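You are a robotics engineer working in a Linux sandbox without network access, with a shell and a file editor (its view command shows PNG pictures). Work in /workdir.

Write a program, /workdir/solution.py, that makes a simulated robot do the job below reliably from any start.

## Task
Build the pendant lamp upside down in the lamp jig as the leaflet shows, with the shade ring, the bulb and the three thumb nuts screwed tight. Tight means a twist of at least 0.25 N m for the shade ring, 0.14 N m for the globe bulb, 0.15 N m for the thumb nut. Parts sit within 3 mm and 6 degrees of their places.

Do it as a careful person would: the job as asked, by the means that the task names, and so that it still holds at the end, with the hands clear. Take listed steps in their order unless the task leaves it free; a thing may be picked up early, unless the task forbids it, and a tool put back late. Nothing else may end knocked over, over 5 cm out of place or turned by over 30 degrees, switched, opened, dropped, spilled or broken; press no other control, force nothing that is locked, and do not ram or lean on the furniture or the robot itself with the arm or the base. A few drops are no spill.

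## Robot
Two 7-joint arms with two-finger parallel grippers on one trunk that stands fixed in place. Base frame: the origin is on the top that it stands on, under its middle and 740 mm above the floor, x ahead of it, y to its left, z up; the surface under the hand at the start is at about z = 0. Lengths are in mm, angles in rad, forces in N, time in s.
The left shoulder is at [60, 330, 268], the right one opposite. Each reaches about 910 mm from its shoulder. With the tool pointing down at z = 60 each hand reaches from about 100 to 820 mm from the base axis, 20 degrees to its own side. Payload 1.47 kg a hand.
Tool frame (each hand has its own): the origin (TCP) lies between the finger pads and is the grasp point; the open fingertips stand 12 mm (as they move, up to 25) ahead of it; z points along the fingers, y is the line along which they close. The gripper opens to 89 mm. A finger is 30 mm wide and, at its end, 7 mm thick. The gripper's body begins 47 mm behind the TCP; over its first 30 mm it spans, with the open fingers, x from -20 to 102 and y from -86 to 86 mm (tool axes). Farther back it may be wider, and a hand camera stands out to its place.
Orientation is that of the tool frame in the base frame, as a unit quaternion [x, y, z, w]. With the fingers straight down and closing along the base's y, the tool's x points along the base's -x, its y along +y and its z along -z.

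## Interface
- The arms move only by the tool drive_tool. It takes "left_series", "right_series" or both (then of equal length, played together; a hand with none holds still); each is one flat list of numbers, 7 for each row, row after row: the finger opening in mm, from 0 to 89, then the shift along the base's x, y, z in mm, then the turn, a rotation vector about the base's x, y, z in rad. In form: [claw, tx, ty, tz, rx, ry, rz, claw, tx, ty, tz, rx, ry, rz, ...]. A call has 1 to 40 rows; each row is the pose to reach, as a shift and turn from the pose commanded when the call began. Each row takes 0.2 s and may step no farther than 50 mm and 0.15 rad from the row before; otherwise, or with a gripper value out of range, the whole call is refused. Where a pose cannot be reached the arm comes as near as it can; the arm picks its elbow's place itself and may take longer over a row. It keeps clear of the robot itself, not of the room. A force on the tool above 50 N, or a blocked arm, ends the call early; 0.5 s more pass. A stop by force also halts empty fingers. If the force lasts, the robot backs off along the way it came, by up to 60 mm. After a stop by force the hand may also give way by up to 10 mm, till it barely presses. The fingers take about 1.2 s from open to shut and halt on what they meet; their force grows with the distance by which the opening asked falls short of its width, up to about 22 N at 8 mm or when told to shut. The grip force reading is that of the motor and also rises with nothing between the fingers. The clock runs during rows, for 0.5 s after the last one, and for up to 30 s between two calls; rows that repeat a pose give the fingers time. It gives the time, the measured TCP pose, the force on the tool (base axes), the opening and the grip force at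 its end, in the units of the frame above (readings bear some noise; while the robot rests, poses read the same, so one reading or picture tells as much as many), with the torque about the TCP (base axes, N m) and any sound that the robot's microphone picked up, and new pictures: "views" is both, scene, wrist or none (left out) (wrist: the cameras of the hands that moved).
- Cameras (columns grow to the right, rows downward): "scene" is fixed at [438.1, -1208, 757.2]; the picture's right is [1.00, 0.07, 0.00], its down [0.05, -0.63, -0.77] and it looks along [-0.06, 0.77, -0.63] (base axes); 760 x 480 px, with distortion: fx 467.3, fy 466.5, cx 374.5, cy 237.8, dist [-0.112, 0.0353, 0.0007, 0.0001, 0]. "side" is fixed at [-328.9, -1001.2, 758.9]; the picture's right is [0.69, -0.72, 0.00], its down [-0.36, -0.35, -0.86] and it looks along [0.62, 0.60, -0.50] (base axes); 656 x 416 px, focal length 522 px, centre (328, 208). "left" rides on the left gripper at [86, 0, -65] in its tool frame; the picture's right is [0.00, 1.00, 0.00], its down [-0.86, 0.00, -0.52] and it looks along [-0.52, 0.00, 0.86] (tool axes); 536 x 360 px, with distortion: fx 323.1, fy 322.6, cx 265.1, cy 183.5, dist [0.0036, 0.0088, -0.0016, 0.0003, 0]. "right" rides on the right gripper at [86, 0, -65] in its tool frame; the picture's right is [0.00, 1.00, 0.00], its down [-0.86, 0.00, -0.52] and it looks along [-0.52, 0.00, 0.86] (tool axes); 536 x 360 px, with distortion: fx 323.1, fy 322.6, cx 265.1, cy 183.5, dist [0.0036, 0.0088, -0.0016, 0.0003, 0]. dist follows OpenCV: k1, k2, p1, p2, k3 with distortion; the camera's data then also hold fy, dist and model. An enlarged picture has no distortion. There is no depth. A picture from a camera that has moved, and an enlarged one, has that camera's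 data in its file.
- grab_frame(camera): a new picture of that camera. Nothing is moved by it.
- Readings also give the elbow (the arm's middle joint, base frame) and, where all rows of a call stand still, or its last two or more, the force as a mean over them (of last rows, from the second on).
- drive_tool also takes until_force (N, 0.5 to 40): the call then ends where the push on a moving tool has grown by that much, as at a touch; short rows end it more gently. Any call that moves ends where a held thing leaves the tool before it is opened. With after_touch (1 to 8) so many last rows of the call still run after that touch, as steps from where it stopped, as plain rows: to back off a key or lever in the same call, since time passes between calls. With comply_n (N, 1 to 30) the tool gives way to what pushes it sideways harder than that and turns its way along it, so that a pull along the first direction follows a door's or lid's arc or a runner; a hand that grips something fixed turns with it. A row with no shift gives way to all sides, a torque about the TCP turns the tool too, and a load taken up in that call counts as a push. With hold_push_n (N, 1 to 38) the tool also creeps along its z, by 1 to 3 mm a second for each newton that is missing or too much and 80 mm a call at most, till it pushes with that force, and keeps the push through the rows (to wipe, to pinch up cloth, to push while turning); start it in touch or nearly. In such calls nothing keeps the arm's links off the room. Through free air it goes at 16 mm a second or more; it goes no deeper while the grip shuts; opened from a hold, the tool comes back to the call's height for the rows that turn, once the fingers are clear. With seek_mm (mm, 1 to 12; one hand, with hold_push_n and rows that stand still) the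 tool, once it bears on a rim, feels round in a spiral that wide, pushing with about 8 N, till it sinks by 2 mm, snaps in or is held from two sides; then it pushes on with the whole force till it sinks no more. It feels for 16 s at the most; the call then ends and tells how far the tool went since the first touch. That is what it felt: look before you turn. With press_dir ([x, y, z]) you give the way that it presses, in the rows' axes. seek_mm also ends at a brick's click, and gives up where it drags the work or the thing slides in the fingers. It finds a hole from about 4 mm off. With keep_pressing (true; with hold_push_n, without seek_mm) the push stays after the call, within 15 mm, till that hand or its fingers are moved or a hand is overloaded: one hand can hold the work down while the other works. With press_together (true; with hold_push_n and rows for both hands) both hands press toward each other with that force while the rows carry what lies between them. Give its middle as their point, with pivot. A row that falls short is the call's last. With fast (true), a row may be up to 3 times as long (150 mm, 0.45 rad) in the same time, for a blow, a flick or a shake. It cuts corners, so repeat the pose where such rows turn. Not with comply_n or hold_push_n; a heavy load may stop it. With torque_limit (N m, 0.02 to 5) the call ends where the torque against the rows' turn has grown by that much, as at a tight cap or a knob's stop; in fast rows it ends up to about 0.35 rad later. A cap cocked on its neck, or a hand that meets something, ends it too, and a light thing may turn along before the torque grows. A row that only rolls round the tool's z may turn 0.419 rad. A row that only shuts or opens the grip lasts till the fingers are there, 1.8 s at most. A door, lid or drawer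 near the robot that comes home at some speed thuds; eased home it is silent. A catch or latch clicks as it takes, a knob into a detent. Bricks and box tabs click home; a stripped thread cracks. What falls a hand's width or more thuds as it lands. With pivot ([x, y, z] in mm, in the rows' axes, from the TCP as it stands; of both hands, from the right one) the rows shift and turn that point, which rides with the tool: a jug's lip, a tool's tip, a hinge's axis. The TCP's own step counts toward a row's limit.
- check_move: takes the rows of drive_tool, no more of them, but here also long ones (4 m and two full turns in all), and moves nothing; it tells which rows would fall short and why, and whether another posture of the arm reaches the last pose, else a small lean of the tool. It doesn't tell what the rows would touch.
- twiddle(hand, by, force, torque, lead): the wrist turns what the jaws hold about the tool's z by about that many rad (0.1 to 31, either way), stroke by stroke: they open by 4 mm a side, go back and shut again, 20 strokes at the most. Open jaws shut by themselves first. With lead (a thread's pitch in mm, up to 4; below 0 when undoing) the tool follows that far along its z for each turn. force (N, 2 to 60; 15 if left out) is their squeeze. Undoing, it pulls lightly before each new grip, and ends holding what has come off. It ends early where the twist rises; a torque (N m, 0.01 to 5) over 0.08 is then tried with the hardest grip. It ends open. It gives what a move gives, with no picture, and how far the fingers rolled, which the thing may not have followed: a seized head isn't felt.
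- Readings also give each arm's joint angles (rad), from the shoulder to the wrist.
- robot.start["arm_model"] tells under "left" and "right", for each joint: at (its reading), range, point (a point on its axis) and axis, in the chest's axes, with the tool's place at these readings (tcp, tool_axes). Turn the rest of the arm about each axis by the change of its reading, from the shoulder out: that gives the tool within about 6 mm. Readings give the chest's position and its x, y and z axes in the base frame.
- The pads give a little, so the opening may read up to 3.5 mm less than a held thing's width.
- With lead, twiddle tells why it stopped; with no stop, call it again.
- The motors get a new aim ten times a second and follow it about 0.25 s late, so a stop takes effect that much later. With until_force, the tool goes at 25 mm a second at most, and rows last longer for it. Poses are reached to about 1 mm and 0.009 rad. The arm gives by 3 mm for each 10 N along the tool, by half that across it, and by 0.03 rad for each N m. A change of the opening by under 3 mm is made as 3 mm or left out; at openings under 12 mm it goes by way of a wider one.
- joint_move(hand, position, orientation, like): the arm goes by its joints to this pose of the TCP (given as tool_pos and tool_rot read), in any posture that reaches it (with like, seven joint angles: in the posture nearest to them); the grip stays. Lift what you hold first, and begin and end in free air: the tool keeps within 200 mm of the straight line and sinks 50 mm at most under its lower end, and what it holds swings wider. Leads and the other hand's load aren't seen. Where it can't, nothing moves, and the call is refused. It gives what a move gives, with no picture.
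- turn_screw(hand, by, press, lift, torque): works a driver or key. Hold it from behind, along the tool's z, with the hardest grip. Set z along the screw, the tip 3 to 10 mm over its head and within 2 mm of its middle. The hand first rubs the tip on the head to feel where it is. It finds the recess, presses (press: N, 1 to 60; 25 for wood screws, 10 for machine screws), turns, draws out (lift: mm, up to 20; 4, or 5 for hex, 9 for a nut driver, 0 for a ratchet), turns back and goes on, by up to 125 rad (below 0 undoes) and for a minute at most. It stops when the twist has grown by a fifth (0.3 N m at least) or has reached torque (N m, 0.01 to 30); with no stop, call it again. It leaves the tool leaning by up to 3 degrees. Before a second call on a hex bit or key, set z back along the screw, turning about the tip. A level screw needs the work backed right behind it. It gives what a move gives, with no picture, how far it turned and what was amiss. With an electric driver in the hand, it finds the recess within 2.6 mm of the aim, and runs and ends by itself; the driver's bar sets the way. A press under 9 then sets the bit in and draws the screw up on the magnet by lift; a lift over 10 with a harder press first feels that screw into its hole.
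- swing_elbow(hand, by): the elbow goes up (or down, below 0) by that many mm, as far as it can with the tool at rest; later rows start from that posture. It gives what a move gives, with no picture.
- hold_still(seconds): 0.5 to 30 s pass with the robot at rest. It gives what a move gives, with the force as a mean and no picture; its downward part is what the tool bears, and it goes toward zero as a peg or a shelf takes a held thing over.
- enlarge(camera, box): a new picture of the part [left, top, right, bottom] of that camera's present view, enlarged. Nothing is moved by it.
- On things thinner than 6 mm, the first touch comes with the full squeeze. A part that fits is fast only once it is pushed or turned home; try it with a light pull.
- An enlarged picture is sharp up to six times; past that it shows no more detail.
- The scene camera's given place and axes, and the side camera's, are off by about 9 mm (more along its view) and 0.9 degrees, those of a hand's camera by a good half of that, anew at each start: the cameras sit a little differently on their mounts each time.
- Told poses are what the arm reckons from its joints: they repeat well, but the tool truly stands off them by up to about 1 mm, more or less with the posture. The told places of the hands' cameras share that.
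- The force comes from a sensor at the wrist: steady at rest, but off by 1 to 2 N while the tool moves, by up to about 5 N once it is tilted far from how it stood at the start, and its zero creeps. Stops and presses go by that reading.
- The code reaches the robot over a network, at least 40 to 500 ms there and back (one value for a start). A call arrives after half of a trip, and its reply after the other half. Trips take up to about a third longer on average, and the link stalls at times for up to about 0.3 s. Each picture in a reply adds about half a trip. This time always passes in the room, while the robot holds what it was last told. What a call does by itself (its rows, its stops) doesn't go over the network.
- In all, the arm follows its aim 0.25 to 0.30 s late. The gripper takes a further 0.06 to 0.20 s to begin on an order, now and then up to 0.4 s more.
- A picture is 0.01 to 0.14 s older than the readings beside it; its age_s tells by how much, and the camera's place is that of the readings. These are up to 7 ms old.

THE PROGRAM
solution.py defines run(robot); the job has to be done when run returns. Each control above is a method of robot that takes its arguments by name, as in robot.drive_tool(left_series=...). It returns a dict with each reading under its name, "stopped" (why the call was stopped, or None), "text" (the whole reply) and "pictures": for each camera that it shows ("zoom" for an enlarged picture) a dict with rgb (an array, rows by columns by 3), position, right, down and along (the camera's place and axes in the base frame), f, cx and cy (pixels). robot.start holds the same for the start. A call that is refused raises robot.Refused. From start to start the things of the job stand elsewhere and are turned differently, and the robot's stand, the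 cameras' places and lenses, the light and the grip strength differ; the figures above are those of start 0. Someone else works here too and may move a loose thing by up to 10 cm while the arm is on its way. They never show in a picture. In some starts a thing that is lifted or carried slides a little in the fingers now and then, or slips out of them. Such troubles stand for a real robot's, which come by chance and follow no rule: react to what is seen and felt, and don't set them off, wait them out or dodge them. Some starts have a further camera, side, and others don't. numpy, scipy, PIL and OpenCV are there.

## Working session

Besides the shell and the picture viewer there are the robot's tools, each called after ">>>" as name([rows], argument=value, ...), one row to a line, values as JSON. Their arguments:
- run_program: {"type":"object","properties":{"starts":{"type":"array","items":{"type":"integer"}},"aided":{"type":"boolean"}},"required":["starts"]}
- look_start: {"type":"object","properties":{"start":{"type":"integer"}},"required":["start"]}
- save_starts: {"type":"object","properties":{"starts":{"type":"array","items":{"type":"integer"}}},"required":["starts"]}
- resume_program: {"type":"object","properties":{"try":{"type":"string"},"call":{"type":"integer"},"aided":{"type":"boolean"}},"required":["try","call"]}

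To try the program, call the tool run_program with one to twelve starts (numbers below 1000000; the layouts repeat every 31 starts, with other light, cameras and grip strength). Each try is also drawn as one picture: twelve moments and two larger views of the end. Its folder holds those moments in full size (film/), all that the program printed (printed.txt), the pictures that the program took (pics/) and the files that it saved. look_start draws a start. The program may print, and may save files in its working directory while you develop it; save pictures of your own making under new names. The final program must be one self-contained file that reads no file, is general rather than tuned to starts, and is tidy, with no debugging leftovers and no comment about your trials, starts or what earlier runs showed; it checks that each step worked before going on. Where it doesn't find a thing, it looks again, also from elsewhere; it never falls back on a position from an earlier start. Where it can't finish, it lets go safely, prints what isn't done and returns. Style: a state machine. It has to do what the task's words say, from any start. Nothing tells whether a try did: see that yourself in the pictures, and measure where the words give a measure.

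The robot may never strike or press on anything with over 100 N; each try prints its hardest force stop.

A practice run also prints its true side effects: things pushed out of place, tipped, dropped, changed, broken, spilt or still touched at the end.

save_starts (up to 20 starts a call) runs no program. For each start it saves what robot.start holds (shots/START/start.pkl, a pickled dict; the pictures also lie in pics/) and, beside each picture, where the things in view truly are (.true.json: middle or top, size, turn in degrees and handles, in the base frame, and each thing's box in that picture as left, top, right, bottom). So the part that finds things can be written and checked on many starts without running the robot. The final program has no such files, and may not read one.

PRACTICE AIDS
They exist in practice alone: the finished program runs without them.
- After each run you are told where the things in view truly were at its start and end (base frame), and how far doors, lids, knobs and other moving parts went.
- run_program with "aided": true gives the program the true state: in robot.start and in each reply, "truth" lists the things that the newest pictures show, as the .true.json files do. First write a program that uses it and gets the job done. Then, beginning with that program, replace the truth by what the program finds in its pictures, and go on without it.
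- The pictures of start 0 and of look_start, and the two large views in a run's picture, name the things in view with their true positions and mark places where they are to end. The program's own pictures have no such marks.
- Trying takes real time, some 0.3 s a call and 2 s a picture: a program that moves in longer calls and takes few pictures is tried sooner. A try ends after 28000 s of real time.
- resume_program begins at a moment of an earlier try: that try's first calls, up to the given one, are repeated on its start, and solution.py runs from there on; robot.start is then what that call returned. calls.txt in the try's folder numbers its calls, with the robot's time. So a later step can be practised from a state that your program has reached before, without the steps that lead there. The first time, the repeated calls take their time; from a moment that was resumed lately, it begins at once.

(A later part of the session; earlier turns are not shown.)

```bash
cd /workdir; cat dev/src/60_plans.py dev/src/70_scout.py
```

```text
# ---------------------------------------------------------------------------
# The parts: how each is held and where it goes
# ---------------------------------------------------------------------------

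class Thread(NamedTuple):
    lead: float
    torque: float
    squeeze: float


class Part(NamedTuple):
    """Heights are those of the underside, in the frame of the thing that the part goes onto."""
    onto: str
    width: float            # across the grip
    pads: tuple             # heights on its own axis at which the pads may lie
    past: float             # how far the fingertips reach past there
    slants: tuple           # degrees between the tool and its axis, for putting it on
    entry: float            # where it first meets the lamp
    stop: float             # how far down it goes without turning
    seat: float             # where it ends
    thread: Thread = None
    ways: int = 0           # in how many directions it fits, if not in all
    mouth: float = 19.0     # how far from its axis it meets the lamp
    play: tuple = ((1, 0.5, 2), (0.01, 0.03, 0))        # how it may sit off in the grip: shifts and turns


PARTS = {
    'socket': Part('jig', 38, (72, 84, 58), 12, (42, 34, 52), JIG_TOP, 15, 15, ways=2, mouth=16,
                   play=((1.5, 0.5, 2), (0.01, 0.04, 0.06))),
    'sleeve': Part('socket', 54, (22,), 10, (0,), SOCKET_TOP, 36, 36),
    'collar': Part('socket', 58, (7,), 5, (0,), SOCKET_TOP, 68, 68),
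    'shade': Part('socket', 17, (), 0, (), SOCKET_TOP, 80, 80, play=((2, 2, 2), (0.04, 0.04, 0.03))),
    'washer': Part('socket', 56, (2,), 2, (0,), SOCKET_TOP, 83, 83),
    'ring': Part('socket', 56, (8,), 5, (0,), SOCKET_TOP, 95, 87, Thread(3.0, 0.38, 20)),
    'bulb': Part('socket', 46, (GLOBE,), 11, (21, 27), SOCKET_TOP, 94, 80, Thread(3.0, 0.21, 15), mouth=0,
                 play=((1.5, 0.5, 1.5), (0.04, 0.06, 0))),
    'guard': Part('shade', 24, (62,), 6, (0,), STUD_TOP, SHADE_RIM, SHADE_RIM, ways=3, mouth=STUD_CIRCLE,
                  play=((1.5, 1.5, 1), (0.03, 0.03, 0.03))),
    'nut': Part('guard', 22, (9,), 5, (0,), STUD_TOP - SHADE_RIM, 10.5, 3, Thread(1.25, 0.22, 15), mouth=3),
}
ORDER = [*PARTS, 'nut', 'nut']
LIFT = 55.0
LEANS = ((0, 0, 0), (1.5, 0, -7), (2, 15, 8), (2.5, 15, -4), (3.5, 30, 8))      # cost, slant, mm aside
ROLLS = ((0, 0), (0.3, 0), (-0.3, 0), (0.55, 6), (-0.55, 6))                    # rad about a lying part, mm less deep


class Grasp(NamedTuple):
    cost: float
    tool: Pose
    opening: float


def axial_grasp(part, azimuth, slant=0.0, camera_side=1, height=None, aside=0.0):
    """The tool in a part's frame: closing across its axis, the hand leaning out toward the azimuth.
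    The axis passes that far aside of the pads' middle; on a low part, their corners stay off the table."""
    out = heading(azimuth)
    z, lower = -out * np.sin(slant) - Z * np.cos(slant), out * np.cos(slant) - Z * np.sin(slant)
    past = (part.past - (15.5 - aside) * np.sin(slant)) / np.cos(slant) if part.pads[0] < 30 else part.past
    place = (height or part.pads[0]) * Z + (past - tip_reach(part.width)) * z - aside * lower
    return Pose(place, np.column_stack([camera_side * lower, np.cross(z, camera_side * lower), z]))


def rim_grasp(azimuth, camera_side):
    """The shade's rim between the fingers, with one fingertip bearing under the bowl."""
    out, slant = heading(azimuth), np.radians(42.5)
    z, x = -out * np.sin(slant) - Z * np.cos(slant), camera_side * np.cross(Z, out)
    return Pose((STUD_CIRCLE - 1) * out + (SHADE_RIM - 1.5) * Z + 13 * z, np.column_stack([x, np.cross(z, x), z]))


def grasps(thing, mounting):
    """The ways to take a thing as it lies: those from which it can be put on, or all that will carry it."""
    part, pose = PARTS[thing.kind], thing.pose
    if thing.kind == 'shade':
        return [Grasp(2 * abs(off), pose * rim_grasp(a + np.pi / 3 + off, side), 44)
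                for a in around(3) for off in (0, 0.25, -0.25, 0.5, -0.5) for side in (1, -1)]
    slants, tools = list(np.radians(part.slants)), []
    if pose.tilt > 0.4:
        upward = np.arctan2(pose.R[2, 1], pose.R[2, 0])
        slants = slants if mounting else [pose.tilt, pose.tilt - 0.35, pose.tilt + 0.35, *slants]
        for (k, slant), (j, height), (roll, less), side in product(enumerate(slants), enumerate(part.pads), ROLLS, (1, -1)):
            if not mounting or side > 0 and not less:
                tool = axial_grasp(part, upward + roll, slant, side, height)
                tools.append((0.6 * (k + j) + 4 * abs(roll), tool.shifted(-less * tool.axis)))
    elif slants[0]:
        tools = [(0.6 * k, axial_grasp(part, azimuth, slant)) for (k, slant), azimuth in product(enumerate(slants), YAWS)]
    else:
        square = thing.kind in ('washer', 'guard') or mounting and part.thread
        for (cost, degrees, aside), azimuth, side in product(LEANS[:1] if square else LEANS, YAWS, (1, -1)):
            if cost or side > 0:
                tools.append((cost, axial_grasp(part, azimuth, np.radians(degrees), side, aside=aside)))
    return [Grasp(cost + more, pose * tool, part.width + extra) for cost, tool in tools for extra, more in ((18, 0), (8, 2))]


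class Errand(NamedTuple):
    """One arm takes one thing to the lamp or, if a spot is given, there."""
    arm: Arm
    thing: Thing
    opening: float
    approach: Approach
    spot: Pose = None


class Planner:
    """Chooses what to fetch next, with which arm and how."""

    def __init__(self, bench, arms):
        self.bench, self.arms = bench, arms
        self.mounted, self.moves = [], Counter()

    @property
    def loose(self):
        """The parts that are still to go on, in the leaflet's order."""
        return [thing for kind in PARTS for thing in self.bench.all(kind) if thing not in self.mounted]

    def stud(self, nut):
        """The stud of a nut that is on, or else the next free one."""
        nuts = [thing for thing in self.mounted if thing.kind == 'nut'] + [nut]
        return STUDS[nuts.index(nut)]

    def place(self, thing, height, yaw=0.0):
        """The thing's pose on the lamp with its underside at this height."""
        aside = self.stud(thing) if thing.kind == 'nut' else 0
        return self.bench.one(PARTS[thing.kind].onto).pose * upright(aside + height * Z, yaw)

    def standing(self, thing):
        """The thing's pose, reckoned from the foot of the axis that it belongs on."""
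        return self.place(thing, 0).inverse() * thing.pose

    def square_up(self):
        """Takes the parts on the lamp to sit just where the jig puts them, each turned as it is."""
        for thing in self.mounted:
            thing.pose = self.place(thing, PARTS[thing.kind].seat, self.standing(thing).yaw)

    def lamp_with(self, count):
        """The poses that the next so many parts will have on the lamp."""
        poses = {}
        for thing in self.loose[:count]:
            with imagining(poses):
                poses[thing] = self.place(thing, PARTS[thing.kind].seat)
        return poses

    def passable(self, thing):
        """What the hand need not keep off as it puts the thing on: by a stud, the fingers pass between the guard's wires."""
        return [thing, *self.bench.all('guard')] if thing.kind == 'nut' else [thing]

    def puttings(self, arm, thing, grasp, poses, up, ignore):
        """Approaches that bring the thing, held by this grasp, to one of the poses."""
        width = PARTS[thing.kind].width
        goals = [(0, (pose * grasp.inverse()).shifted(3 * Z)) for pose in poses]
        return arm.approaches(goals, up=up - 3, openings=(width, width + 12), ignore=ignore)

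    def mountings(self, arm, thing, grasp):
        part = PARTS[thing.kind]
        poses = [self.place(thing, part.stop, yaw) for yaw in around(part.ways or len(YAWS))]
        return self.puttings(arm, thing, grasp, poses, part.entry - part.stop + LIFT, self.passable(thing))

    def takings(self, arm, thing, choices):
        """Yields (approach, opening) for those of the grasps that the arm can make, best first."""
        width = PARTS[thing.kind].width
        for opening in sorted({grasp.opening for grasp in choices}, reverse=True):
            goals = [(grasp.cost, grasp.tool) for grasp in choices if grasp.opening == opening]
            for approach in arm.approaches(goals, back=HOVER, openings=(width, opening), ignore=[thing]):
                yield approach, opening

    def effort(self, thing):
        """How awkward it is to pick the thing up at all."""
        takings = [next(self.takings(arm, thing, grasps(thing, False)), None) for arm in self.arms]
        return min([taking[0].cost for taking in takings if taking], default=np.inf)

    def to_mount(self, thing, arms=None):
        """The best errand that takes the thing straight to the lamp, or None."""
        errands = []
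        for arm in arms or self.arms:
            for approach, opening in islice(self.takings(arm, thing, grasps(thing, True)), 30 if thing.kind == 'socket' else 8):
                mounting = next(self.mountings(arm, thing, approach.goal.inverse() * thing.pose), None)
                if mounting:
                    errands.append((approach.cost + mounting.cost + 0.5 * arm.parked, Errand(arm, thing, opening, approach)))
                    if mounting.cost < 1.5:
                        break
        return min(errands, key=lambda pair: pair[0])[1] if errands else None

    def free_spots(self, thing):
        """Bare places on the top that the finished lamp leaves open, the nearest roomy ones first."""
        across = [other.middle[1] for other in self.bench.things]
        spots = np.array([(x, y, 8) for x in np.arange(180, 560, 20) for y in np.arange(min(across), max(across), 20)])
        room = np.min([self.bench.distance(spots + z * Z, [thing]) for z in (0, 70)], 0) - thing.shape.extent
        from_lamp = np.linalg.norm((spots - self.bench.one('jig').pose.p)[:, :2], axis=1)
        way = np.linalg.norm(spots - thing.middle, axis=1)
        good = (room > 25) & (from_lamp > 215) & self.bench.open_top(spots)
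        good &= np.min([column_distance(spots, shoulder) for shoulder in self.bench.shoulders], 0) > 140
        chosen = []
        for k in np.argsort(way + 6 * np.maximum(0, 55 - room)):
            if good[k] and all(flat_distance(spots[k], other) > 55 for other in chosen):
                chosen.append(spots[k] * (X + Y))
        return chosen[:24]

    def restings(self, thing, grasp, spot):
        """Poses in which the thing may be laid on the spot; long things lie, pointing away from the robot first."""
        if thing.kind not in LYING:
            return [upright(spot, thing.pose.yaw)]
        hand = -grasp.inverse().axis
        lying = resting(thing.kind, LYING[thing.kind]) * upright((0, 0, 0), np.pi - np.arctan2(hand[1], hand[0]))
        return [upright(spot, np.pi + yaw) * lying for yaw in (0, 0.8, -0.8, 1.6, -1.6)]

    def to_set_aside(self, thing, arms=None):
        """An errand that takes the thing to where it can be mounted from when its turn comes, or None."""
        if self.moves[thing] >= 4:
            return None
        takings = [(arm, *taking) for arm in arms or self.arms for taking in islice(self.takings(arm, thing, grasps(thing, False)), 1)]
        takings.sort(key=lambda taking: taking[1].cost + 0.5 * taking[0].parked)
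        lamp = self.lamp_with(min(self.loose.index(thing), len(self.loose) - len(self.bench.all('nut'))))
        for spot, (arm, approach, opening) in product(self.free_spots(thing), takings):
            grasp = approach.goal.inverse() * thing.pose
            for pose in self.restings(thing, grasp, spot):
                if next(self.layings(arm, thing, grasp, pose), None):
                    with imagining({**lamp, thing: pose}):
                        errand = self.to_mount(thing)
                    if errand and errand.approach.cost < 3:
                        return Errand(arm, thing, opening, approach, pose)
        return None

    def layings(self, arm, thing, grasp, pose):
        poses = [pose] if pose.tilt > 0.4 else [pose * upright((0, 0, 0), yaw) for yaw in YAWS]
        return self.puttings(arm, thing, grasp, poses, LIFT, [thing])

    def to_free(self, thing):
        """An errand that sets the thing aside or, failing that, a neighbour that hems it in."""
        neighbours = [other for other in self.loose if flat_distance(other.middle, thing.middle) < 130]
        neighbours.sort(key=lambda other: flat_distance(other.middle, thing.middle))
        return next(filter(None, (self.to_set_aside(other) for other in neighbours)), None)

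    def next_errand(self):
        """First clears away what the next part would cover, then fetches that part."""
        thing, *later = self.loose
        for other in later if thing.kind in ('socket', 'sleeve', 'collar', 'shade', 'guard') else ():
            if flat_distance(other.middle, self.bench.one('jig').middle) < 300:
                with imagining(self.lamp_with(1)):
                    afterwards = self.effort(other)
                covered = afterwards > 4 and afterwards >= self.effort(other) + 1
                errand = covered and (self.to_free if afterwards == np.inf else self.to_set_aside)(other)
                if errand:
                    return errand
        return self.to_mount(thing) or self.to_free(thing)


# ---------------------------------------------------------------------------
# Keeping track of things
# ---------------------------------------------------------------------------

class Scout:
    """Keeps the bench up to date from pictures."""

    def __init__(self, bench, planner):
        self.bench, self.planner = bench, planner

    @property
    def missing(self):
        present = Counter(thing.kind for thing in self.bench.things)
        return list((Counter([*LOOKS, 'nut', 'nut']) - present).elements())

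    def discover(self, pictures, low=(60, -800), high=(740, 850)):
        """Adds to the bench those of the missing things that show between these corners."""
        view = PlanView(pictures, low, high)
        for kind in self.missing:
            allowed, jig = self.bench.open_top(view.points), self.bench.one('jig')
            if jig:
                allowed &= (np.abs(view.points[..., 1] - jig.pose.p[1]) < 620) & (view.points[..., 0] < jig.pose.p[0] + 280)
            thing, _ = find(kind, view, allowed, self.bench.things)
            if thing:
                self.bench.add(thing)

    def sight(self, thing, pictures, reach):
        """Finds a loose thing again within that far of where it was; it keeps its turn about its axis if it can."""
        others, old = self.bench.besides(thing), thing.pose
        found = Thing(thing.kind, old.shifted(-Z * wrap(old(thing.shape.hull)[:, 2].min(), REST_TOP)))
        quality = fit_resting(found, pictures, others, 2.5)
        if quality < SURE_FIT:
            half = reach + thing.shape.extent + 20
            view = PlanView(pictures, thing.middle - half, thing.middle + half)
            near = np.linalg.norm((view.points - thing.middle)[..., :2], axis=-1) < reach
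            rival, rival_quality = find(thing.kind, view, near & self.bench.open_top(view.points), others)
            if rival_quality > quality:
                found, quality = rival, rival_quality
        if quality > FAIR_FIT:
            kept = swing(old.axis, found.pose.axis) @ old.R
            period = np.pi if thing.kind == 'socket' else LOOKS[thing.kind].period
            spin = wrap(Pose(R=kept.T @ found.pose.R).yaw, period) if period else 0
            thing.pose = Pose(found.pose.p, kept @ turn(Z * spin))
        return quality > FAIR_FIT

    def review(self, pictures, place):
        """Finds anew the loose things round the place, and forgets those that ought to show but do not."""
        for thing in self.planner.loose:
            in_view = max(p.sees(thing.pose(thing.shape.hull) + Z, self.bench.besides(thing)).mean() for p in pictures)
            if flat_distance(thing.middle, place) < 260 and in_view > 0.7 and not self.sight(thing, pictures, 40):
                self.bench.things.remove(thing)

    def refine(self, thing, pictures, frame, shifts, turns, least):
        """Fits the thing's pose, trying a wider doubt as well; False if it shows less well than that."""
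        others = self.bench.besides(thing)
        pose, quality, _ = fit(thing, pictures, Freedom(frame, shifts, turns), others)
        wide = Thing(thing.kind, fit(thing, pictures, Freedom(frame, 4 * np.array(shifts), 4 * np.array(turns)), others)[0])
        far_pose, far_quality, _ = fit(wide, pictures, Freedom(frame, shifts, turns), others)
        if far_quality > quality + 0.05:
            pose, quality = far_pose, far_quality
        if quality > least:
            thing.pose = pose
        return quality > least

    def sight_load(self, arm, picture):
        """Measures how the load sits in the grip."""
        thing, tool = arm.load, picture.tool
        thing.pose = tool * arm.grasp
        axis = thing.pose.axis
        across = unit(np.cross(tool.R[:, 1], axis))
        frame = Pose(tool(Z * (tip_reach(arm.gap) - 8)), np.column_stack([across, np.cross(axis, across), axis]))
        if not self.refine(thing, [picture], frame, *PARTS[thing.kind].play, FAINT_FIT):
            raise Trouble(f'the {thing.kind} does not show in the grip')
        arm.grasp = tool.inverse() * thing.pose

    def sight_tab(self, arm, picture):
        """Finds which way the tab of the socket in the grip stands."""
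        for _ in range(2):
            turn_tab(arm.load, [picture], [])
            arm.grasp = picture.tool.inverse() * arm.load.pose
            self.sight_load(arm, picture)

    def follow_lamp(self, seen, pictures, freedom, others):
        """Fits a piece of the lamp, which is loose in its slot; all the lamp moves with it, if by little."""
        pose, quality, count = fit(seen, pictures, freedom, others)
        motion = pose * seen.pose.inverse()
        little = np.linalg.norm(motion(freedom.pivot) - freedom.pivot) < (10 if seen.shape.large else 4.5)
        if quality > GOOD_FIT and count > 40 and little:
            for thing in self.planner.mounted or [seen]:
                thing.pose = motion * thing.pose

    def sight_seat(self, thing, pictures):
        """Measures just where that stands which the thing goes onto."""
        self.planner.square_up()
        part = PARTS[thing.kind]
        base = self.bench.one(part.onto)
        turns = (0.012, 0.012, 0.025) if base.shape.large else (0, 0, 0.02 * (base.kind == 'jig'))
        self.follow_lamp(base, pictures, Freedom(base.pose * upright(part.entry * Z), (1.5, 1.5, 0.5), turns), self.bench.things)
        if thing.kind == 'nut':
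            stud = Thing('stud', self.planner.place(thing, 0))
            self.follow_lamp(stud, pictures, Freedom(stud.pose, (0.8, 0.8, 0.4)), [thing])

    def sight_placed(self, thing, pictures):
        """Measures a thing that has been let go on the lamp; False if it does not show there."""
        if thing.kind in ('shade', 'ring', 'bulb'):
            turn_studs(self.bench.one('shade'), pictures[-1])
        height = self.planner.standing(thing).p[2]
        self.sight_seat(thing, pictures)
        thing.pose = self.planner.place(thing, height, self.planner.standing(thing).yaw)
        lean = 0.06 if thing.kind == 'bulb' else 0.015
        shows = self.refine(thing, pictures, thing.pose, (1, 1, 2.5), (lean, lean, 0.02 * thing.shape.large), GOOD_FIT)
        pose = self.planner.standing(thing)
        return shows and np.linalg.norm(pose.p[:2]) < 4.5 and pose.tilt < 8 * lean
```

```bash
cd /workdir; cat dev/src/15_shapes.py dev/src/30_finding.py dev/src/45_bench.py
```

```text
# ---------------------------------------------------------------------------
# The things on the bench; each frame sits on the axis, at the underside
# ---------------------------------------------------------------------------

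def tube(inner, outer, height, bevel=0.8, foot=0.9, at=(0, 0, 0)):
    """Its outer wall begins at the height of the foot."""
    outside = [(outer, foot), (outer, height - bevel)]
    rims = outside + [(outer - bevel, height), (inner + bevel, height), (inner, height - bevel), (inner, min(foot, 2))]
    return Lathe([(inner + bevel, 0), (outer - foot, 0)] + rims, rims, [outside] * (height > 8), at)


JIG_TOP, REST_TOP, TAB, SOCKET_TOP = 45.0, 15.0, 30.0, 102.0
SHADE_RIM, STUD_CIRCLE, STUD_TOP = 80.0, 110.0, 94.0
GLOBE, GLOBE_RADIUS = 60.0, 24.0
KNOB_FOOT, KNOB_TOP = 52.0, 69.0
STUDS = STUD_CIRCLE * heading(around(3))
LEAFLET_FACE = Pose(R=turn(Y * np.radians(35)))

BOWL = [(41 + 58.5 * np.sin(a), 80 - 80 * np.cos(a)) for a in np.linspace(0, 1.533, 16)]
NECK = [(4, 0), (10, 3.5), (13, 6.7), (13, 22), (13.3, 23), (14.1, 28), (15.8, 35), (18.8, 43), (21, 48)]
ARCH = np.linspace(0.14, np.pi / 2, 22)[:, None]

SHAPES = {
    'jig': Shape(Slab((-45, -40, 0), (45, 40, JIG_TOP), 'top'), Slab((-60, -11, 0), (60, 11, 6)),
                 Slab((-13.8, -3.7, 20), (13.8, 3.7, JIG_TOP), 'top', solid=False)),
    'block': Shape(Slab((-75, -35, 0), (75, 35, 38), 'top')),
    'rest': Shape(Slab((-37.5, -37.5, 0), (37.5, 37.5, 3), 'top'),
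                  *(Slab((12 * side, -37.5, 0), (20 * side, 37.5, REST_TOP), 'top') for side in (1, -1))),
    'leaflet': Shape(Slab((0, -210, 0), (120, 210, 322), pose=LEAFLET_FACE),
                     *(Wire(LEAFLET_FACE(np.linspace(a, b, 40)), 0) for a, b in (
                         ((0, -210, 2), (0, 210, 2)), ((0, -210, 2), (0, -210, 200)), ((0, 210, 2), (0, 210, 200)))),
                     margin=6),
    'socket': Shape(Lathe([(0, TAB), (23.6, TAB), (24.8, 31), (24.8, 34.7), (23.6, 36), (19.1, 36), (19.1, 99.7), (17.5, SOCKET_TOP),
                           (13.9, SOCKET_TOP), (13.9, 79.5), (0, 79.5)],
                          [(19, 99.6), (13.9, SOCKET_TOP), (13.9, 79.5), (5.1, 79.5), (24.8, 34.7), (24.8, 31), (19.1, 36), (23.6, TAB)],
                          [[(19.1, 37), (19.1, 81)], [(18.9, 84), (18.9, 99)]]),
                    Plate([(-13.05, TAB), (-13.05, 3.5), (-9.6, 0), (9.6, 0), (13.05, 3.5), (13.05, TAB)], 5.8, (13.4, 7.1))),
    'sleeve': Shape(tube(19.45, 27.05, 32, 0.6)),
    'collar': Shape(tube(19.5, 29, 12)),
    'washer': Shape(tube(19.4, 27.9, 3.6, 0.1, 1.8)),
    'ring': Shape(tube(19.3, 28.4, 14)),
    'nut': Shape(tube(3, 11.25, 16, foot=5.5)),
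    'bulb': Shape(Ball((0, 0, GLOBE), GLOBE_RADIUS),
                  Lathe([(0, 0)] + NECK + [(0, 48)], [(13, 6.7), (13.3, 22.8)], [NECK])),
    'shade': Shape(Lathe([(19.7, 0)] + BOWL + [(120, 77), (120, 80), (98, 80)] + [(r - 1.5, z + 2 - z / 40) for r, z in BOWL[::-1]]
                         + [(19.7, 2)], [(98, 80), (120, 80), (19.7, 2)], [BOWL]),
                   *(Lathe([(0, 80), (3, 80), (3, 93), (2, STUD_TOP), (0, STUD_TOP)], [(2.8, 93.3)], [[(3, 81), (3, 93)]], at)
                     for at in STUDS)),
    'stud': Shape(Lathe([(0, 0), (11, 0), (11, 3), (3, 3), (3, 13), (2, 14), (0, 14)],
                        [(11, 2.5), (2.8, 13.3), (2, 14)], [[(3, 4), (3, 13)]])),
    'guard': Shape(Lathe([(0, 46), (60, 36), (92, 0), (100, 0), (90, 26), (62, 44), (0, 55)], opaque=False),
                   Lathe([(0, KNOB_FOOT), (12, KNOB_FOOT), (12, 68), (11, KNOB_TOP), (0, KNOB_TOP)],
                         [(12, 68), (11, KNOB_TOP)], [[(12, 55), (12, 68)]]),
                   Lathe([(96.4, 2), (98.2, 0.2), (100, 2), (98.2, 3.8)]),
                   Wire(98.2 * heading(np.linspace(0, 2 * np.pi, 91)) + 2 * Z, 1.95),
                   *(Wire(98.2 * np.sin(ARCH) * heading(a + np.pi / 6) + (2 + 50 * np.cos(ARCH)) * Z, 1.45) for a in around(6)),
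                   *(tube(3.6, 11, 3, 0.7, 0.7, at) for at in STUDS)),
}


# ---------------------------------------------------------------------------
# Finding things: patches of colour in a plan view, then a fit of the edges
# ---------------------------------------------------------------------------

FAINT_FIT, GOOD_FIT, FAIR_FIT, SURE_FIT = 0.2, 0.3, 0.36, 0.5


def resting(kind, degrees=0, height=0):
    """The pose of a thing that rests on a level surface, leaning toward x by this much."""
    pose = Pose(R=turn(Y * np.radians(degrees)))
    hull = pose(SHAPES[kind].hull)
    return pose.shifted((height - hull[:, 2].min()) * Z - pose(SHAPES[kind].middle) * (degrees > 0) * (X + Y))


class Looks:
    """Patches are (colour, point on the thing, radius); rests are the poses in which the thing may be met."""

    def __init__(self, patches, rests, period=0.0, first_yaw=0.0):
        self.patches, self.rests, self.period, self.first_yaw = patches, rests, period, first_yaw


def tube_looks(kind, colour, *more_rests):
    height = SHAPES[kind].hull[:, 2].max()
    return Looks([(colour, (0, 0, height), 60)], [resting(kind), *more_rests])


LYING = {'socket': 95, 'bulb': 79}
LOOKS = {
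    'leaflet': Looks([('white', (0, y, 6), 60) for y in (-200, -70, 70, 200)], [Pose()], 1.2, -0.6),
    'shade': Looks([('black', (0, 0, 79.5), 140)] + [('gold', stud + 88 * Z, 12) for stud in STUDS], [Pose()], 2 * np.pi / 3),
    'guard': Looks([('gold', (0, 0, KNOB_TOP), 25)] + [('gold', eye + 3 * Z, 25) for eye in STUDS], [Pose()], 2 * np.pi / 3),
    'block': Looks([('wood', (0, 0, 38), 100)], [Pose()], np.pi),
    'jig': Looks([('wood', (0, 0, JIG_TOP), 80)], [Pose()], np.pi),
    'bulb': Looks([('white', (0, 0, GLOBE), 32), ('white', (0, 0, 25), 22)], [resting('bulb', LYING['bulb'])]),
    'sleeve': tube_looks('sleeve', 'black'),
    'collar': tube_looks('collar', 'gold'),
    'ring': tube_looks('ring', 'white'),
    'socket': Looks([('white', (0, 0, 92), 27), ('white', (0, 0, 58), 27), ('black', (0, 0, 33), 32), ('black', (0, 0, 14), 22)],
                    [Pose(), *(resting('socket', degrees) for degrees in (LYING['socket'], 60, 47))]),
    'washer': tube_looks('washer', 'red', resting('washer', 0, REST_TOP)),
    'rest': Looks([('wood', (0, 0, 3), 70), ('wood', (0, 0, REST_TOP), 70)], [Pose()], np.pi),
    'nut': tube_looks('nut', 'gold'),
}


class PlanView:
    """Several pictures laid over each other on level planes."""
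    CELL = 2.0

    def __init__(self, pictures, low, high):
        self.pictures, self.low, self.layers = pictures, np.array([*low[:2], 0.0]), {}
        xs, ys = (np.arange(low[k], high[k], self.CELL) for k in (0, 1))
        self.points = np.stack(np.broadcast_arrays(xs[None], ys[:, None], 0.0), -1)
        self.weights = [(np.linalg.norm(self.points - p.camera.p, axis=-1) / 400).astype(np.float32) ** -4
                        * ((self.points - p.camera.p) @ p.camera.axis > 30) for p in pictures]

    def layer(self, colour, level):
        if (colour, level) not in self.layers:
            total, weight = 0, 0.002
            for picture, trust in zip(self.pictures, self.weights):
                plane = np.column_stack([X * self.CELL, Y * self.CELL, self.low + level * Z - picture.camera.p])
                both = np.dstack([picture.colours[colour] * picture.unhidden, picture.unhidden]).astype(np.float32)
                both = cv2.warpPerspective(both, picture.matrix @ picture.camera.R.T @ plane, trust.shape[::-1],
                                           flags=cv2.INTER_LINEAR | cv2.WARP_INVERSE_MAP)
                total, weight = total + both[..., 0] * trust, weight + both[..., 1] * trust
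            self.layers[colour, level] = np.float32((total + 0.001 * (colour == 'wood')) / weight)
        return self.layers[colour, level]

    def match(self, thing, patches):
        """For each place: by how much the colours inside the thing's outline exceed those just outside it."""
        reach = max(np.linalg.norm(thing.pose(point)[:2]) + radius for _, point, radius in patches)
        steps = np.arange(-int(reach / self.CELL), int(reach / self.CELL) + 1) * self.CELL
        grid, kernels = np.stack(np.broadcast_arrays(steps[None], steps[:, None], 0.0), -1), {}
        for colour, point, radius in patches:
            centre = thing.pose(point)
            near = np.linalg.norm(grid - centre * (X + Y), axis=-1) < radius
            distance = np.min([thing.distance(grid[near] + (centre[2] + up) * Z, True) for up in (-1, 8, 16, 22)], 0)
            inside, outside = (distance < 0.3) & (distance > -14), (distance > 2) & (distance < 9)
            kernel = kernels.setdefault((colour, round(centre[2])), np.zeros(near.shape, np.float32))
            kernel[near] += (inside / max(inside.sum(), 1) - outside / max(outside.sum(), 1)) / len(patches)
        return sum(cv2.filter2D(self.layer(*key), -1, kernel) for key, kernel in kernels.items())

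    def candidates(self, kind, rest, allowed):
        """(score, pose) of the best matches for the thing resting in this way."""
        looks = LOOKS[kind]
        period = 2 * np.pi if rest.tilt > 0.1 else looks.period
        reach = np.linalg.norm(rest(SHAPES[kind].hull)[:, :2], axis=1).max()
        yaws = looks.first_yaw + around(int(1 + period * reach / 8)) * period / (2 * np.pi)
        scores = np.array([self.match(Thing(kind, upright((0, 0, 0), yaw) * rest), looks.patches) for yaw in yaws])
        best = scores.max(0) * allowed
        peaks = np.argwhere((best == ndimage.maximum_filter(best, 9)) & (best > 0.12))
        found = [(best[i, j], upright(self.points[i, j], yaws[scores[:, i, j].argmax()]) * rest) for i, j in peaks]
        return sorted(found, key=lambda pair: -pair[0])


def resting_freedom(thing, shift=4.0):
    """How a thing on the table may stand otherwise than was thought."""
    if thing.pose.tilt > 0.3 and thing.kind != 'shade':
        frame = upright(thing.middle, np.arctan2(thing.pose.axis[1], thing.pose.axis[0]))
        return Freedom(frame, (shift, shift, 1.0), (0, 0.07 if thing.pose.tilt < 1.25 else 0.01, 0.1))
    return Freedom(thing.pose, (shift, shift, 0.5), (0, 0, 6 / thing.shape.extent * bool(LOOKS[thing.kind].period)))


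def best_views(thing, pictures, others, count=3):
    hull = thing.pose(thing.shape.hull[::max(1, len(thing.shape.hull) // 24)])
    hull[:, 2] = np.maximum(hull[:, 2], 2)
    worth = [p.sees(hull, others).mean() / np.linalg.norm(p.camera.p - thing.middle) for p in pictures]
    return [pictures[k] for k in np.argsort(worth)[::-1][:count] if worth[k] > 0]


def turn_tab(socket, pictures, others):
    """Turns the socket about its axis to where the edges of its tab show best."""
    body, tab = (Shape(solid) for solid in socket.shape.solids)
    others = [Thing('body', socket.pose, body), *others]
    tabs = [Thing('tab', socket.pose * upright((0, 0, 0), yaw), tab) for yaw in around(10) / 2]
    fits = [fit(tab, pictures, Freedom(tab.pose, (0.4, 0.4, 0.4), (0, 0, 0.14)), others) for tab in tabs]
    socket.pose = Pose(socket.pose.p, max(fits, key=lambda found: (found[1] - 0.2) * found[2])[0].R)


def turn_studs(shade, picture):
    """Turns the shade about its axis to where its studs cover the most gold, if any shows."""
    poses = [shade.pose * upright((0, 0, 0), yaw) for yaw in np.linspace(-np.pi / 3, np.pi / 3, 150, endpoint=False)]
    uv = picture.project([pose(np.vstack([STUDS + z * Z for z in (84, 88, 92)])) for pose in poses])
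    gold = ndimage.gaussian_filter1d((sample(picture.colours['gold'], uv) * picture.contains(uv)).sum(1), 1, mode='wrap')
    if gold.max() > 1.5:
        shade.pose = poses[gold.argmax()]


def fit_resting(thing, pictures, others, shift=4.0):
    """Fits a thing on the table to the pictures that show it best; gives how well its edges show there."""
    pictures = best_views(thing, pictures, others)
    if not pictures:
        return 0.0
    thing.pose, quality, count = fit(thing, pictures, resting_freedom(thing, shift), others)
    if thing.kind == 'socket' and quality > GOOD_FIT - 0.03:
        turn_tab(thing, pictures, others)
        thing.pose, quality, count = fit(thing, pictures, resting_freedom(thing, 1.5), others)
    return quality * min(1.0, count / 100)


def find(kind, view, allowed, others):
    """The thing of this kind that shows best in the view, apart from the others, and how well it does."""
    rivals = [other for other in others if {kind, other.kind} != {'washer', 'rest'}]

    def apart(thing):
        core = np.array([thing.middle, thing.middle * (X + Y) + 2 * Z])
        return all(other.distance(core).min() > 7 for other in rivals)

    best, best_worth = (None, 0.0), 0.6
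    for rest in LOOKS[kind].rests:
        matches = ((score, Thing(kind, pose)) for score, pose in view.candidates(kind, rest, allowed))
        for score, thing in islice((match for match in matches if apart(match[1])), 8):
            if score + 0.6 < best_worth:
                break
            quality = fit_resting(thing, view.pictures, others)
            if quality > GOOD_FIT and score + quality > best_worth:
                best, best_worth = (thing, quality), score + quality
    return best


# ---------------------------------------------------------------------------
# The bench, as far as it is known
# ---------------------------------------------------------------------------

def mast_distance(points):
    foot = np.hypot(np.maximum(np.hypot(points[..., 0], points[..., 1]) - 65, 0), np.maximum(points[..., 2] - 140, 0))
    return np.minimum(foot, np.hypot(points[..., 0] + 20, points[..., 1]) - 35)


def column_distance(points, shoulder):
    return np.hypot(np.hypot(points[..., 0] - shoulder[0], points[..., 1] - shoulder[1]),
                    np.maximum(points[..., 2] - shoulder[2], 0)) - np.where(points[..., 2] > 140, 122, 70)


class Bench:
    """The things that have been seen, and bounds within which the room is known to be free."""

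    def __init__(self):
        self.things, self.shoulders = [], []
        self.left_bound, self.front_bound = 520.0, 650.0

    def all(self, kind):
        return [thing for thing in self.things if thing.kind == kind]

    def one(self, kind):
        return next(iter(self.all(kind)), None)

    def besides(self, *things):
        return [thing for thing in self.things if thing not in things]

    def add(self, thing):
        self.things.append(thing)
        self.left_bound = max(self.left_bound, thing.middle[1] + 190)
        if thing.kind == 'leaflet':
            self.front_bound = thing.pose.p[0] + 200

    def distance(self, points, ignore=(), most=130.0):
        """Distance to the nearest thing, up to this much."""
        flat = points.reshape(-1, 3)
        distance, low, high = np.full(len(flat), most), flat.min(0), flat.max(0)
        for thing in self.besides(*ignore):
            middle, reach = thing.middle, thing.shape.extent + most
            if np.linalg.norm(middle - np.clip(middle, low, high)) < reach:
                near = np.flatnonzero((flat - middle) ** 2 @ np.ones(3) < reach ** 2)
                distance[near] = np.minimum(distance[near], thing.distance(flat[near]))
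        return distance.reshape(points.shape[:-1])

    def wall_distance(self, points):
        return np.minimum(self.left_bound - points[..., 1], self.front_bound - points[..., 0])

    def open_top(self, points):
        """Which points of the table top are taken neither by the robot nor by the leaflet."""
        free = np.min([mast_distance(points), *(column_distance(points, shoulder) for shoulder in self.shoulders)], 0) > 10
        for leaflet in self.all('leaflet'):
            ahead, aside, _ = np.moveaxis(leaflet.pose.inverse()(points), -1, 0)
            free &= ahead < np.where(np.abs(aside) < 215, 30, 150)
        return free


@contextmanager
def imagining(poses):
    """Lets things have other poses for a while."""
    real = {thing: thing.pose for thing in poses}
    try:
        for thing, pose in poses.items():
            thing.pose = pose
        yield
    finally:
        for thing, pose in real.items():
            thing.pose = pose
```

```bash
cd /workdir; cat dev/lg.sh; cat dev/rig.py; ls runs | tail -15; grep -n "STATE\|does not\|Trouble\|Looking" runs/034_start25/printed.txt | head -80
```

```text
#!/bin/bash
# lg.sh run from to [pattern-to-drop]: compact view of a log
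grep -n "" runs/$1/log.txt | sed -n "$2,$3p" | grep -v "${4:-XXXX}" | sed 's/ M\[[^]]*\]//; s/  */ /g; s/\[ /[/g; s/ \]/]/g; s/stopped in row [0-9]* ([a-z]* hand): //; s/truetilt/tt/; s/ real=[0-9]*//; s/\.0\([],]\)/\1/g' | cut -c1-${W:-190}


# ---- development rig
import pickle, time
np.set_printoptions(precision=1, suppress=True, linewidth=200)
LOGF = open('log.txt', 'w')
T0 = time.time()
_print = print
def log(*w):
    _print(*w, file=LOGF, flush=True)
def print(*w):
    log('>>', *w); _print(*w)
NAMES = {'lamp socket': 'socket', 'neck sleeve': 'sleeve', 'brass collar': 'collar', 'dome shade': 'shade', 'heat washer': 'washer', 'wire guard': 'guard', 'shade ring': 'ring', 'globe bulb': 'bulb', 'thumb nut': 'nut', 'socket block': 'block', 'washer rest': 'rest', 'lamp leaflet': 'leaflet'}
REC = {'pics': {}, 'fits': [], 'eyes': {}, 'bench': []}
G = {'n': 0, 'truth': [], 'time': 0}
def flat(p): return (p.p.copy(), p.R.copy())
_call = Link.call
def _logged(self, control, **a):
    r = _call(self, control, **a)
    if 'text' not in r:
        log('  REFUSED', control, a.get('hand'), np.array(a.get('position', [])), r['stopped'][:200]); return r
    G['n'] += 1; G['time'] = r.get('time', G['time'])
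    if control == 'grab_frame':
        G['truth'] = r.get('truth') or []; G['data'] = {k: v for k, v in r['pictures'][a['camera']].items() if k != 'rgb'}
    elif 'left_tool_pos' in r:
        h = a.get('hand') or ('left' if 'left_series' in a else 'right')
        extra = ' / '.join(l for l in r['text'].split('\n') if not l.startswith(('left_', 'right_', 'chest', 'time', 'stops so far', 'hardest', 'truth')) and 'joints allow' not in l)
        extra = extra.replace('the force on the tool changed by as much as was asked; the commanded pose now lies on the row\'s line, as far along as the tool got', 'TOUCH')
        log(f"  #{G['n']} {r['time']} {control[:5]}{'F' if 'until_force' in a else ''} {h[0]} p{r[h+'_tool_pos']} F{r[h+'_force']} M{r[h+'_moment']} g{r[h+'_finger_gap']}".replace(', ', ','), extra[:260])
    return r
Link.call = _logged
_look = Arm.look
def look(self):
    p = _look(self); p.n = G['n']; REC['pics'][p.n] = (self.side, G['data'], self.pose.p, self.gap, G['truth']); return p
Arm.look = look
def centre(t):
    return t.pose((10 * (t.kind == 'guard'), 0, t.shape.hull[:, 2].max() / 2))
def versus(t):
    c = centre(t); ts = [x for x in G['truth'] if NAMES.get(x['name']) == t.kind]
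    if not ts: return ''
    x = min(ts, key=lambda x: np.linalg.norm(c - x['centre']))
    if t.kind == 'guard': c = t.pose((0, 0, 34.5)) + 10 * heading(np.radians(x['yaw'] + 90))
    per = {'socket': 180, 'shade': 120, 'guard': 120}.get(t.kind)
    ye = f" yawerr {wrap(np.degrees(t.pose.yaw) - x['yaw'] - (90 if per == 120 else 0), per):.0f}" if per and x['tilt'] < 20 else ''
    return f"ERR {c - x['centre']}{ye} truetilt {x['tilt']}"
def tell(t): return f'{t.kind} {t.pose.p} tilt {np.degrees(t.pose.tilt):.1f} {versus(t)}'
_fit = fit
def fit(*a):
    r = _fit(*a); G.setdefault('q', []).append((round(r[1], 2), r[2])); return r
_refine = Scout.refine
def refine(self, thing, pictures, frame, shifts, turns, least):
    G['q'] = []; others = self.bench.besides(thing); before = thing.pose; ok = _refine(self, thing, pictures, frame, shifts, turns, least)
    REC['fits'].append(dict(state=G.get('state'), kind=thing.kind, start=flat(before), end=flat(thing.pose), pics=[p.n for p in pictures], frame=flat(frame), shifts=shifts, turns=turns, others=[(o.kind, flat(o.pose)) for o in others], q=G['q']))
    log(f'   fit{len(REC["fits"]) - 1}@{pictures[-1].n}', G['q'][0], G['q'][-1][0], 'moved', thing.pose(before.inverse()(frame.p)) - frame.p, tell(thing), '' if ok else 'FAILED'); return ok
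Scout.refine = refine
_sight = Scout.sight
def sight(self, thing, pictures, reach):
    G['q'] = []; before = thing.middle; ok = _sight(self, thing, pictures, reach)
    log(f'   sight@{pictures[-1].n}', reach, G['q'][:3], 'moved', thing.middle - before, tell(thing), '' if ok else 'FAILED'); return ok
Scout.sight = sight
_seat = Scout.sight_seat
def sight_seat(self, thing, pictures):
    G['q'] = []; self.planner.square_up(); base = self.bench.one(PARTS[thing.kind].onto); before = self.planner.place(thing, PARTS[thing.kind].entry).p
    start = flat(base.pose); _seat(self, thing, pictures)
    REC.setdefault('seats', []).append(dict(state=G.get('state'), kind=thing.kind, start=start, end=flat(base.pose), pics=[p.n for p in pictures], things=[(o.kind, flat(o.pose), o is thing) for o in self.bench.things], place=flat(self.planner.place(thing, 0))))
    log(f'   seat{len(REC["seats"]) - 1}@{pictures[-1].n}', G['q'], 'moved', self.planner.place(thing, PARTS[thing.kind].entry).p - before, tell(base), f'yaw {np.degrees(base.pose.yaw):.1f}')
Scout.sight_seat = sight_seat
_lower = Job.lower
def lower(self, height, enough, nudge):
    ok = _lower(self, height, enough, nudge); log('   lower', height, nudge[0], round(nudge[1], 2), 'height', round(self.height(self.errand.thing), 1), 'ok' if ok else 'SHORT'); return ok
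Job.lower = lower
def _state(name):
    f = getattr(Job, name)
    def g(self):
        e = self.errand; G['state'] = name
        log(f"{name.upper()} t={G['time']} real={time.time() - T0:.0f}", f'{e.arm.side} {e.thing.kind} spot={e.spot and e.spot.p}' if e and name == 'approach' else '')
        if name in ('plan', 'finish'):
            REC['eyes'] = {a.side: (flat(a.eye.mount), a.eye.table) for a in self.arms}
            REC['bench'].append((G['n'], [(t.kind, flat(t.pose), t in self.planner.mounted) for t in self.bench.things], {a.side: a.joints for a in self.arms}))
            pickle.dump(REC, open('rec.pkl', 'wb'))
        r = f(self)
        if name in ('survey', 'search'): log('   have', [(t.kind, *t.middle[:2].round().astype(int).tolist()) for t in self.bench.things], 'missing', self.scout.missing)
        if name in ('check', 'insert') and e.thing in self.bench.things and e.thing not in self.planner.mounted[:-1]: log('   height', e.thing.kind, round(self.height(e.thing), 1))
        return r
    setattr(Job, name, g)
for _s in State:
    if _s is not State.DONE: _state(_s.name.lower())
_run = run
def run(robot):
    try: _run(robot)
    except Exception:
        import traceback; log(traceback.format_exc()); raise
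    finally: pickle.dump(REC, open('rec.pkl', 'wb'))
033_start17
033_start2
033_start5
034_start1
034_start11
034_start12
034_start14
034_start16
034_start23
034_start24
034_start25
034_start3
034_start30
034_start6
034_start7
1:INSERT: the collar does not go on
2:INSERT: the collar does not go on
3:INSERT: the collar does not go on
4:INSERT: the collar does not go on
5:INSERT: the collar does not go on
6:INSERT: the collar does not go on
7:INSERT: the collar does not go on
8:INSERT: the collar does not go on
```

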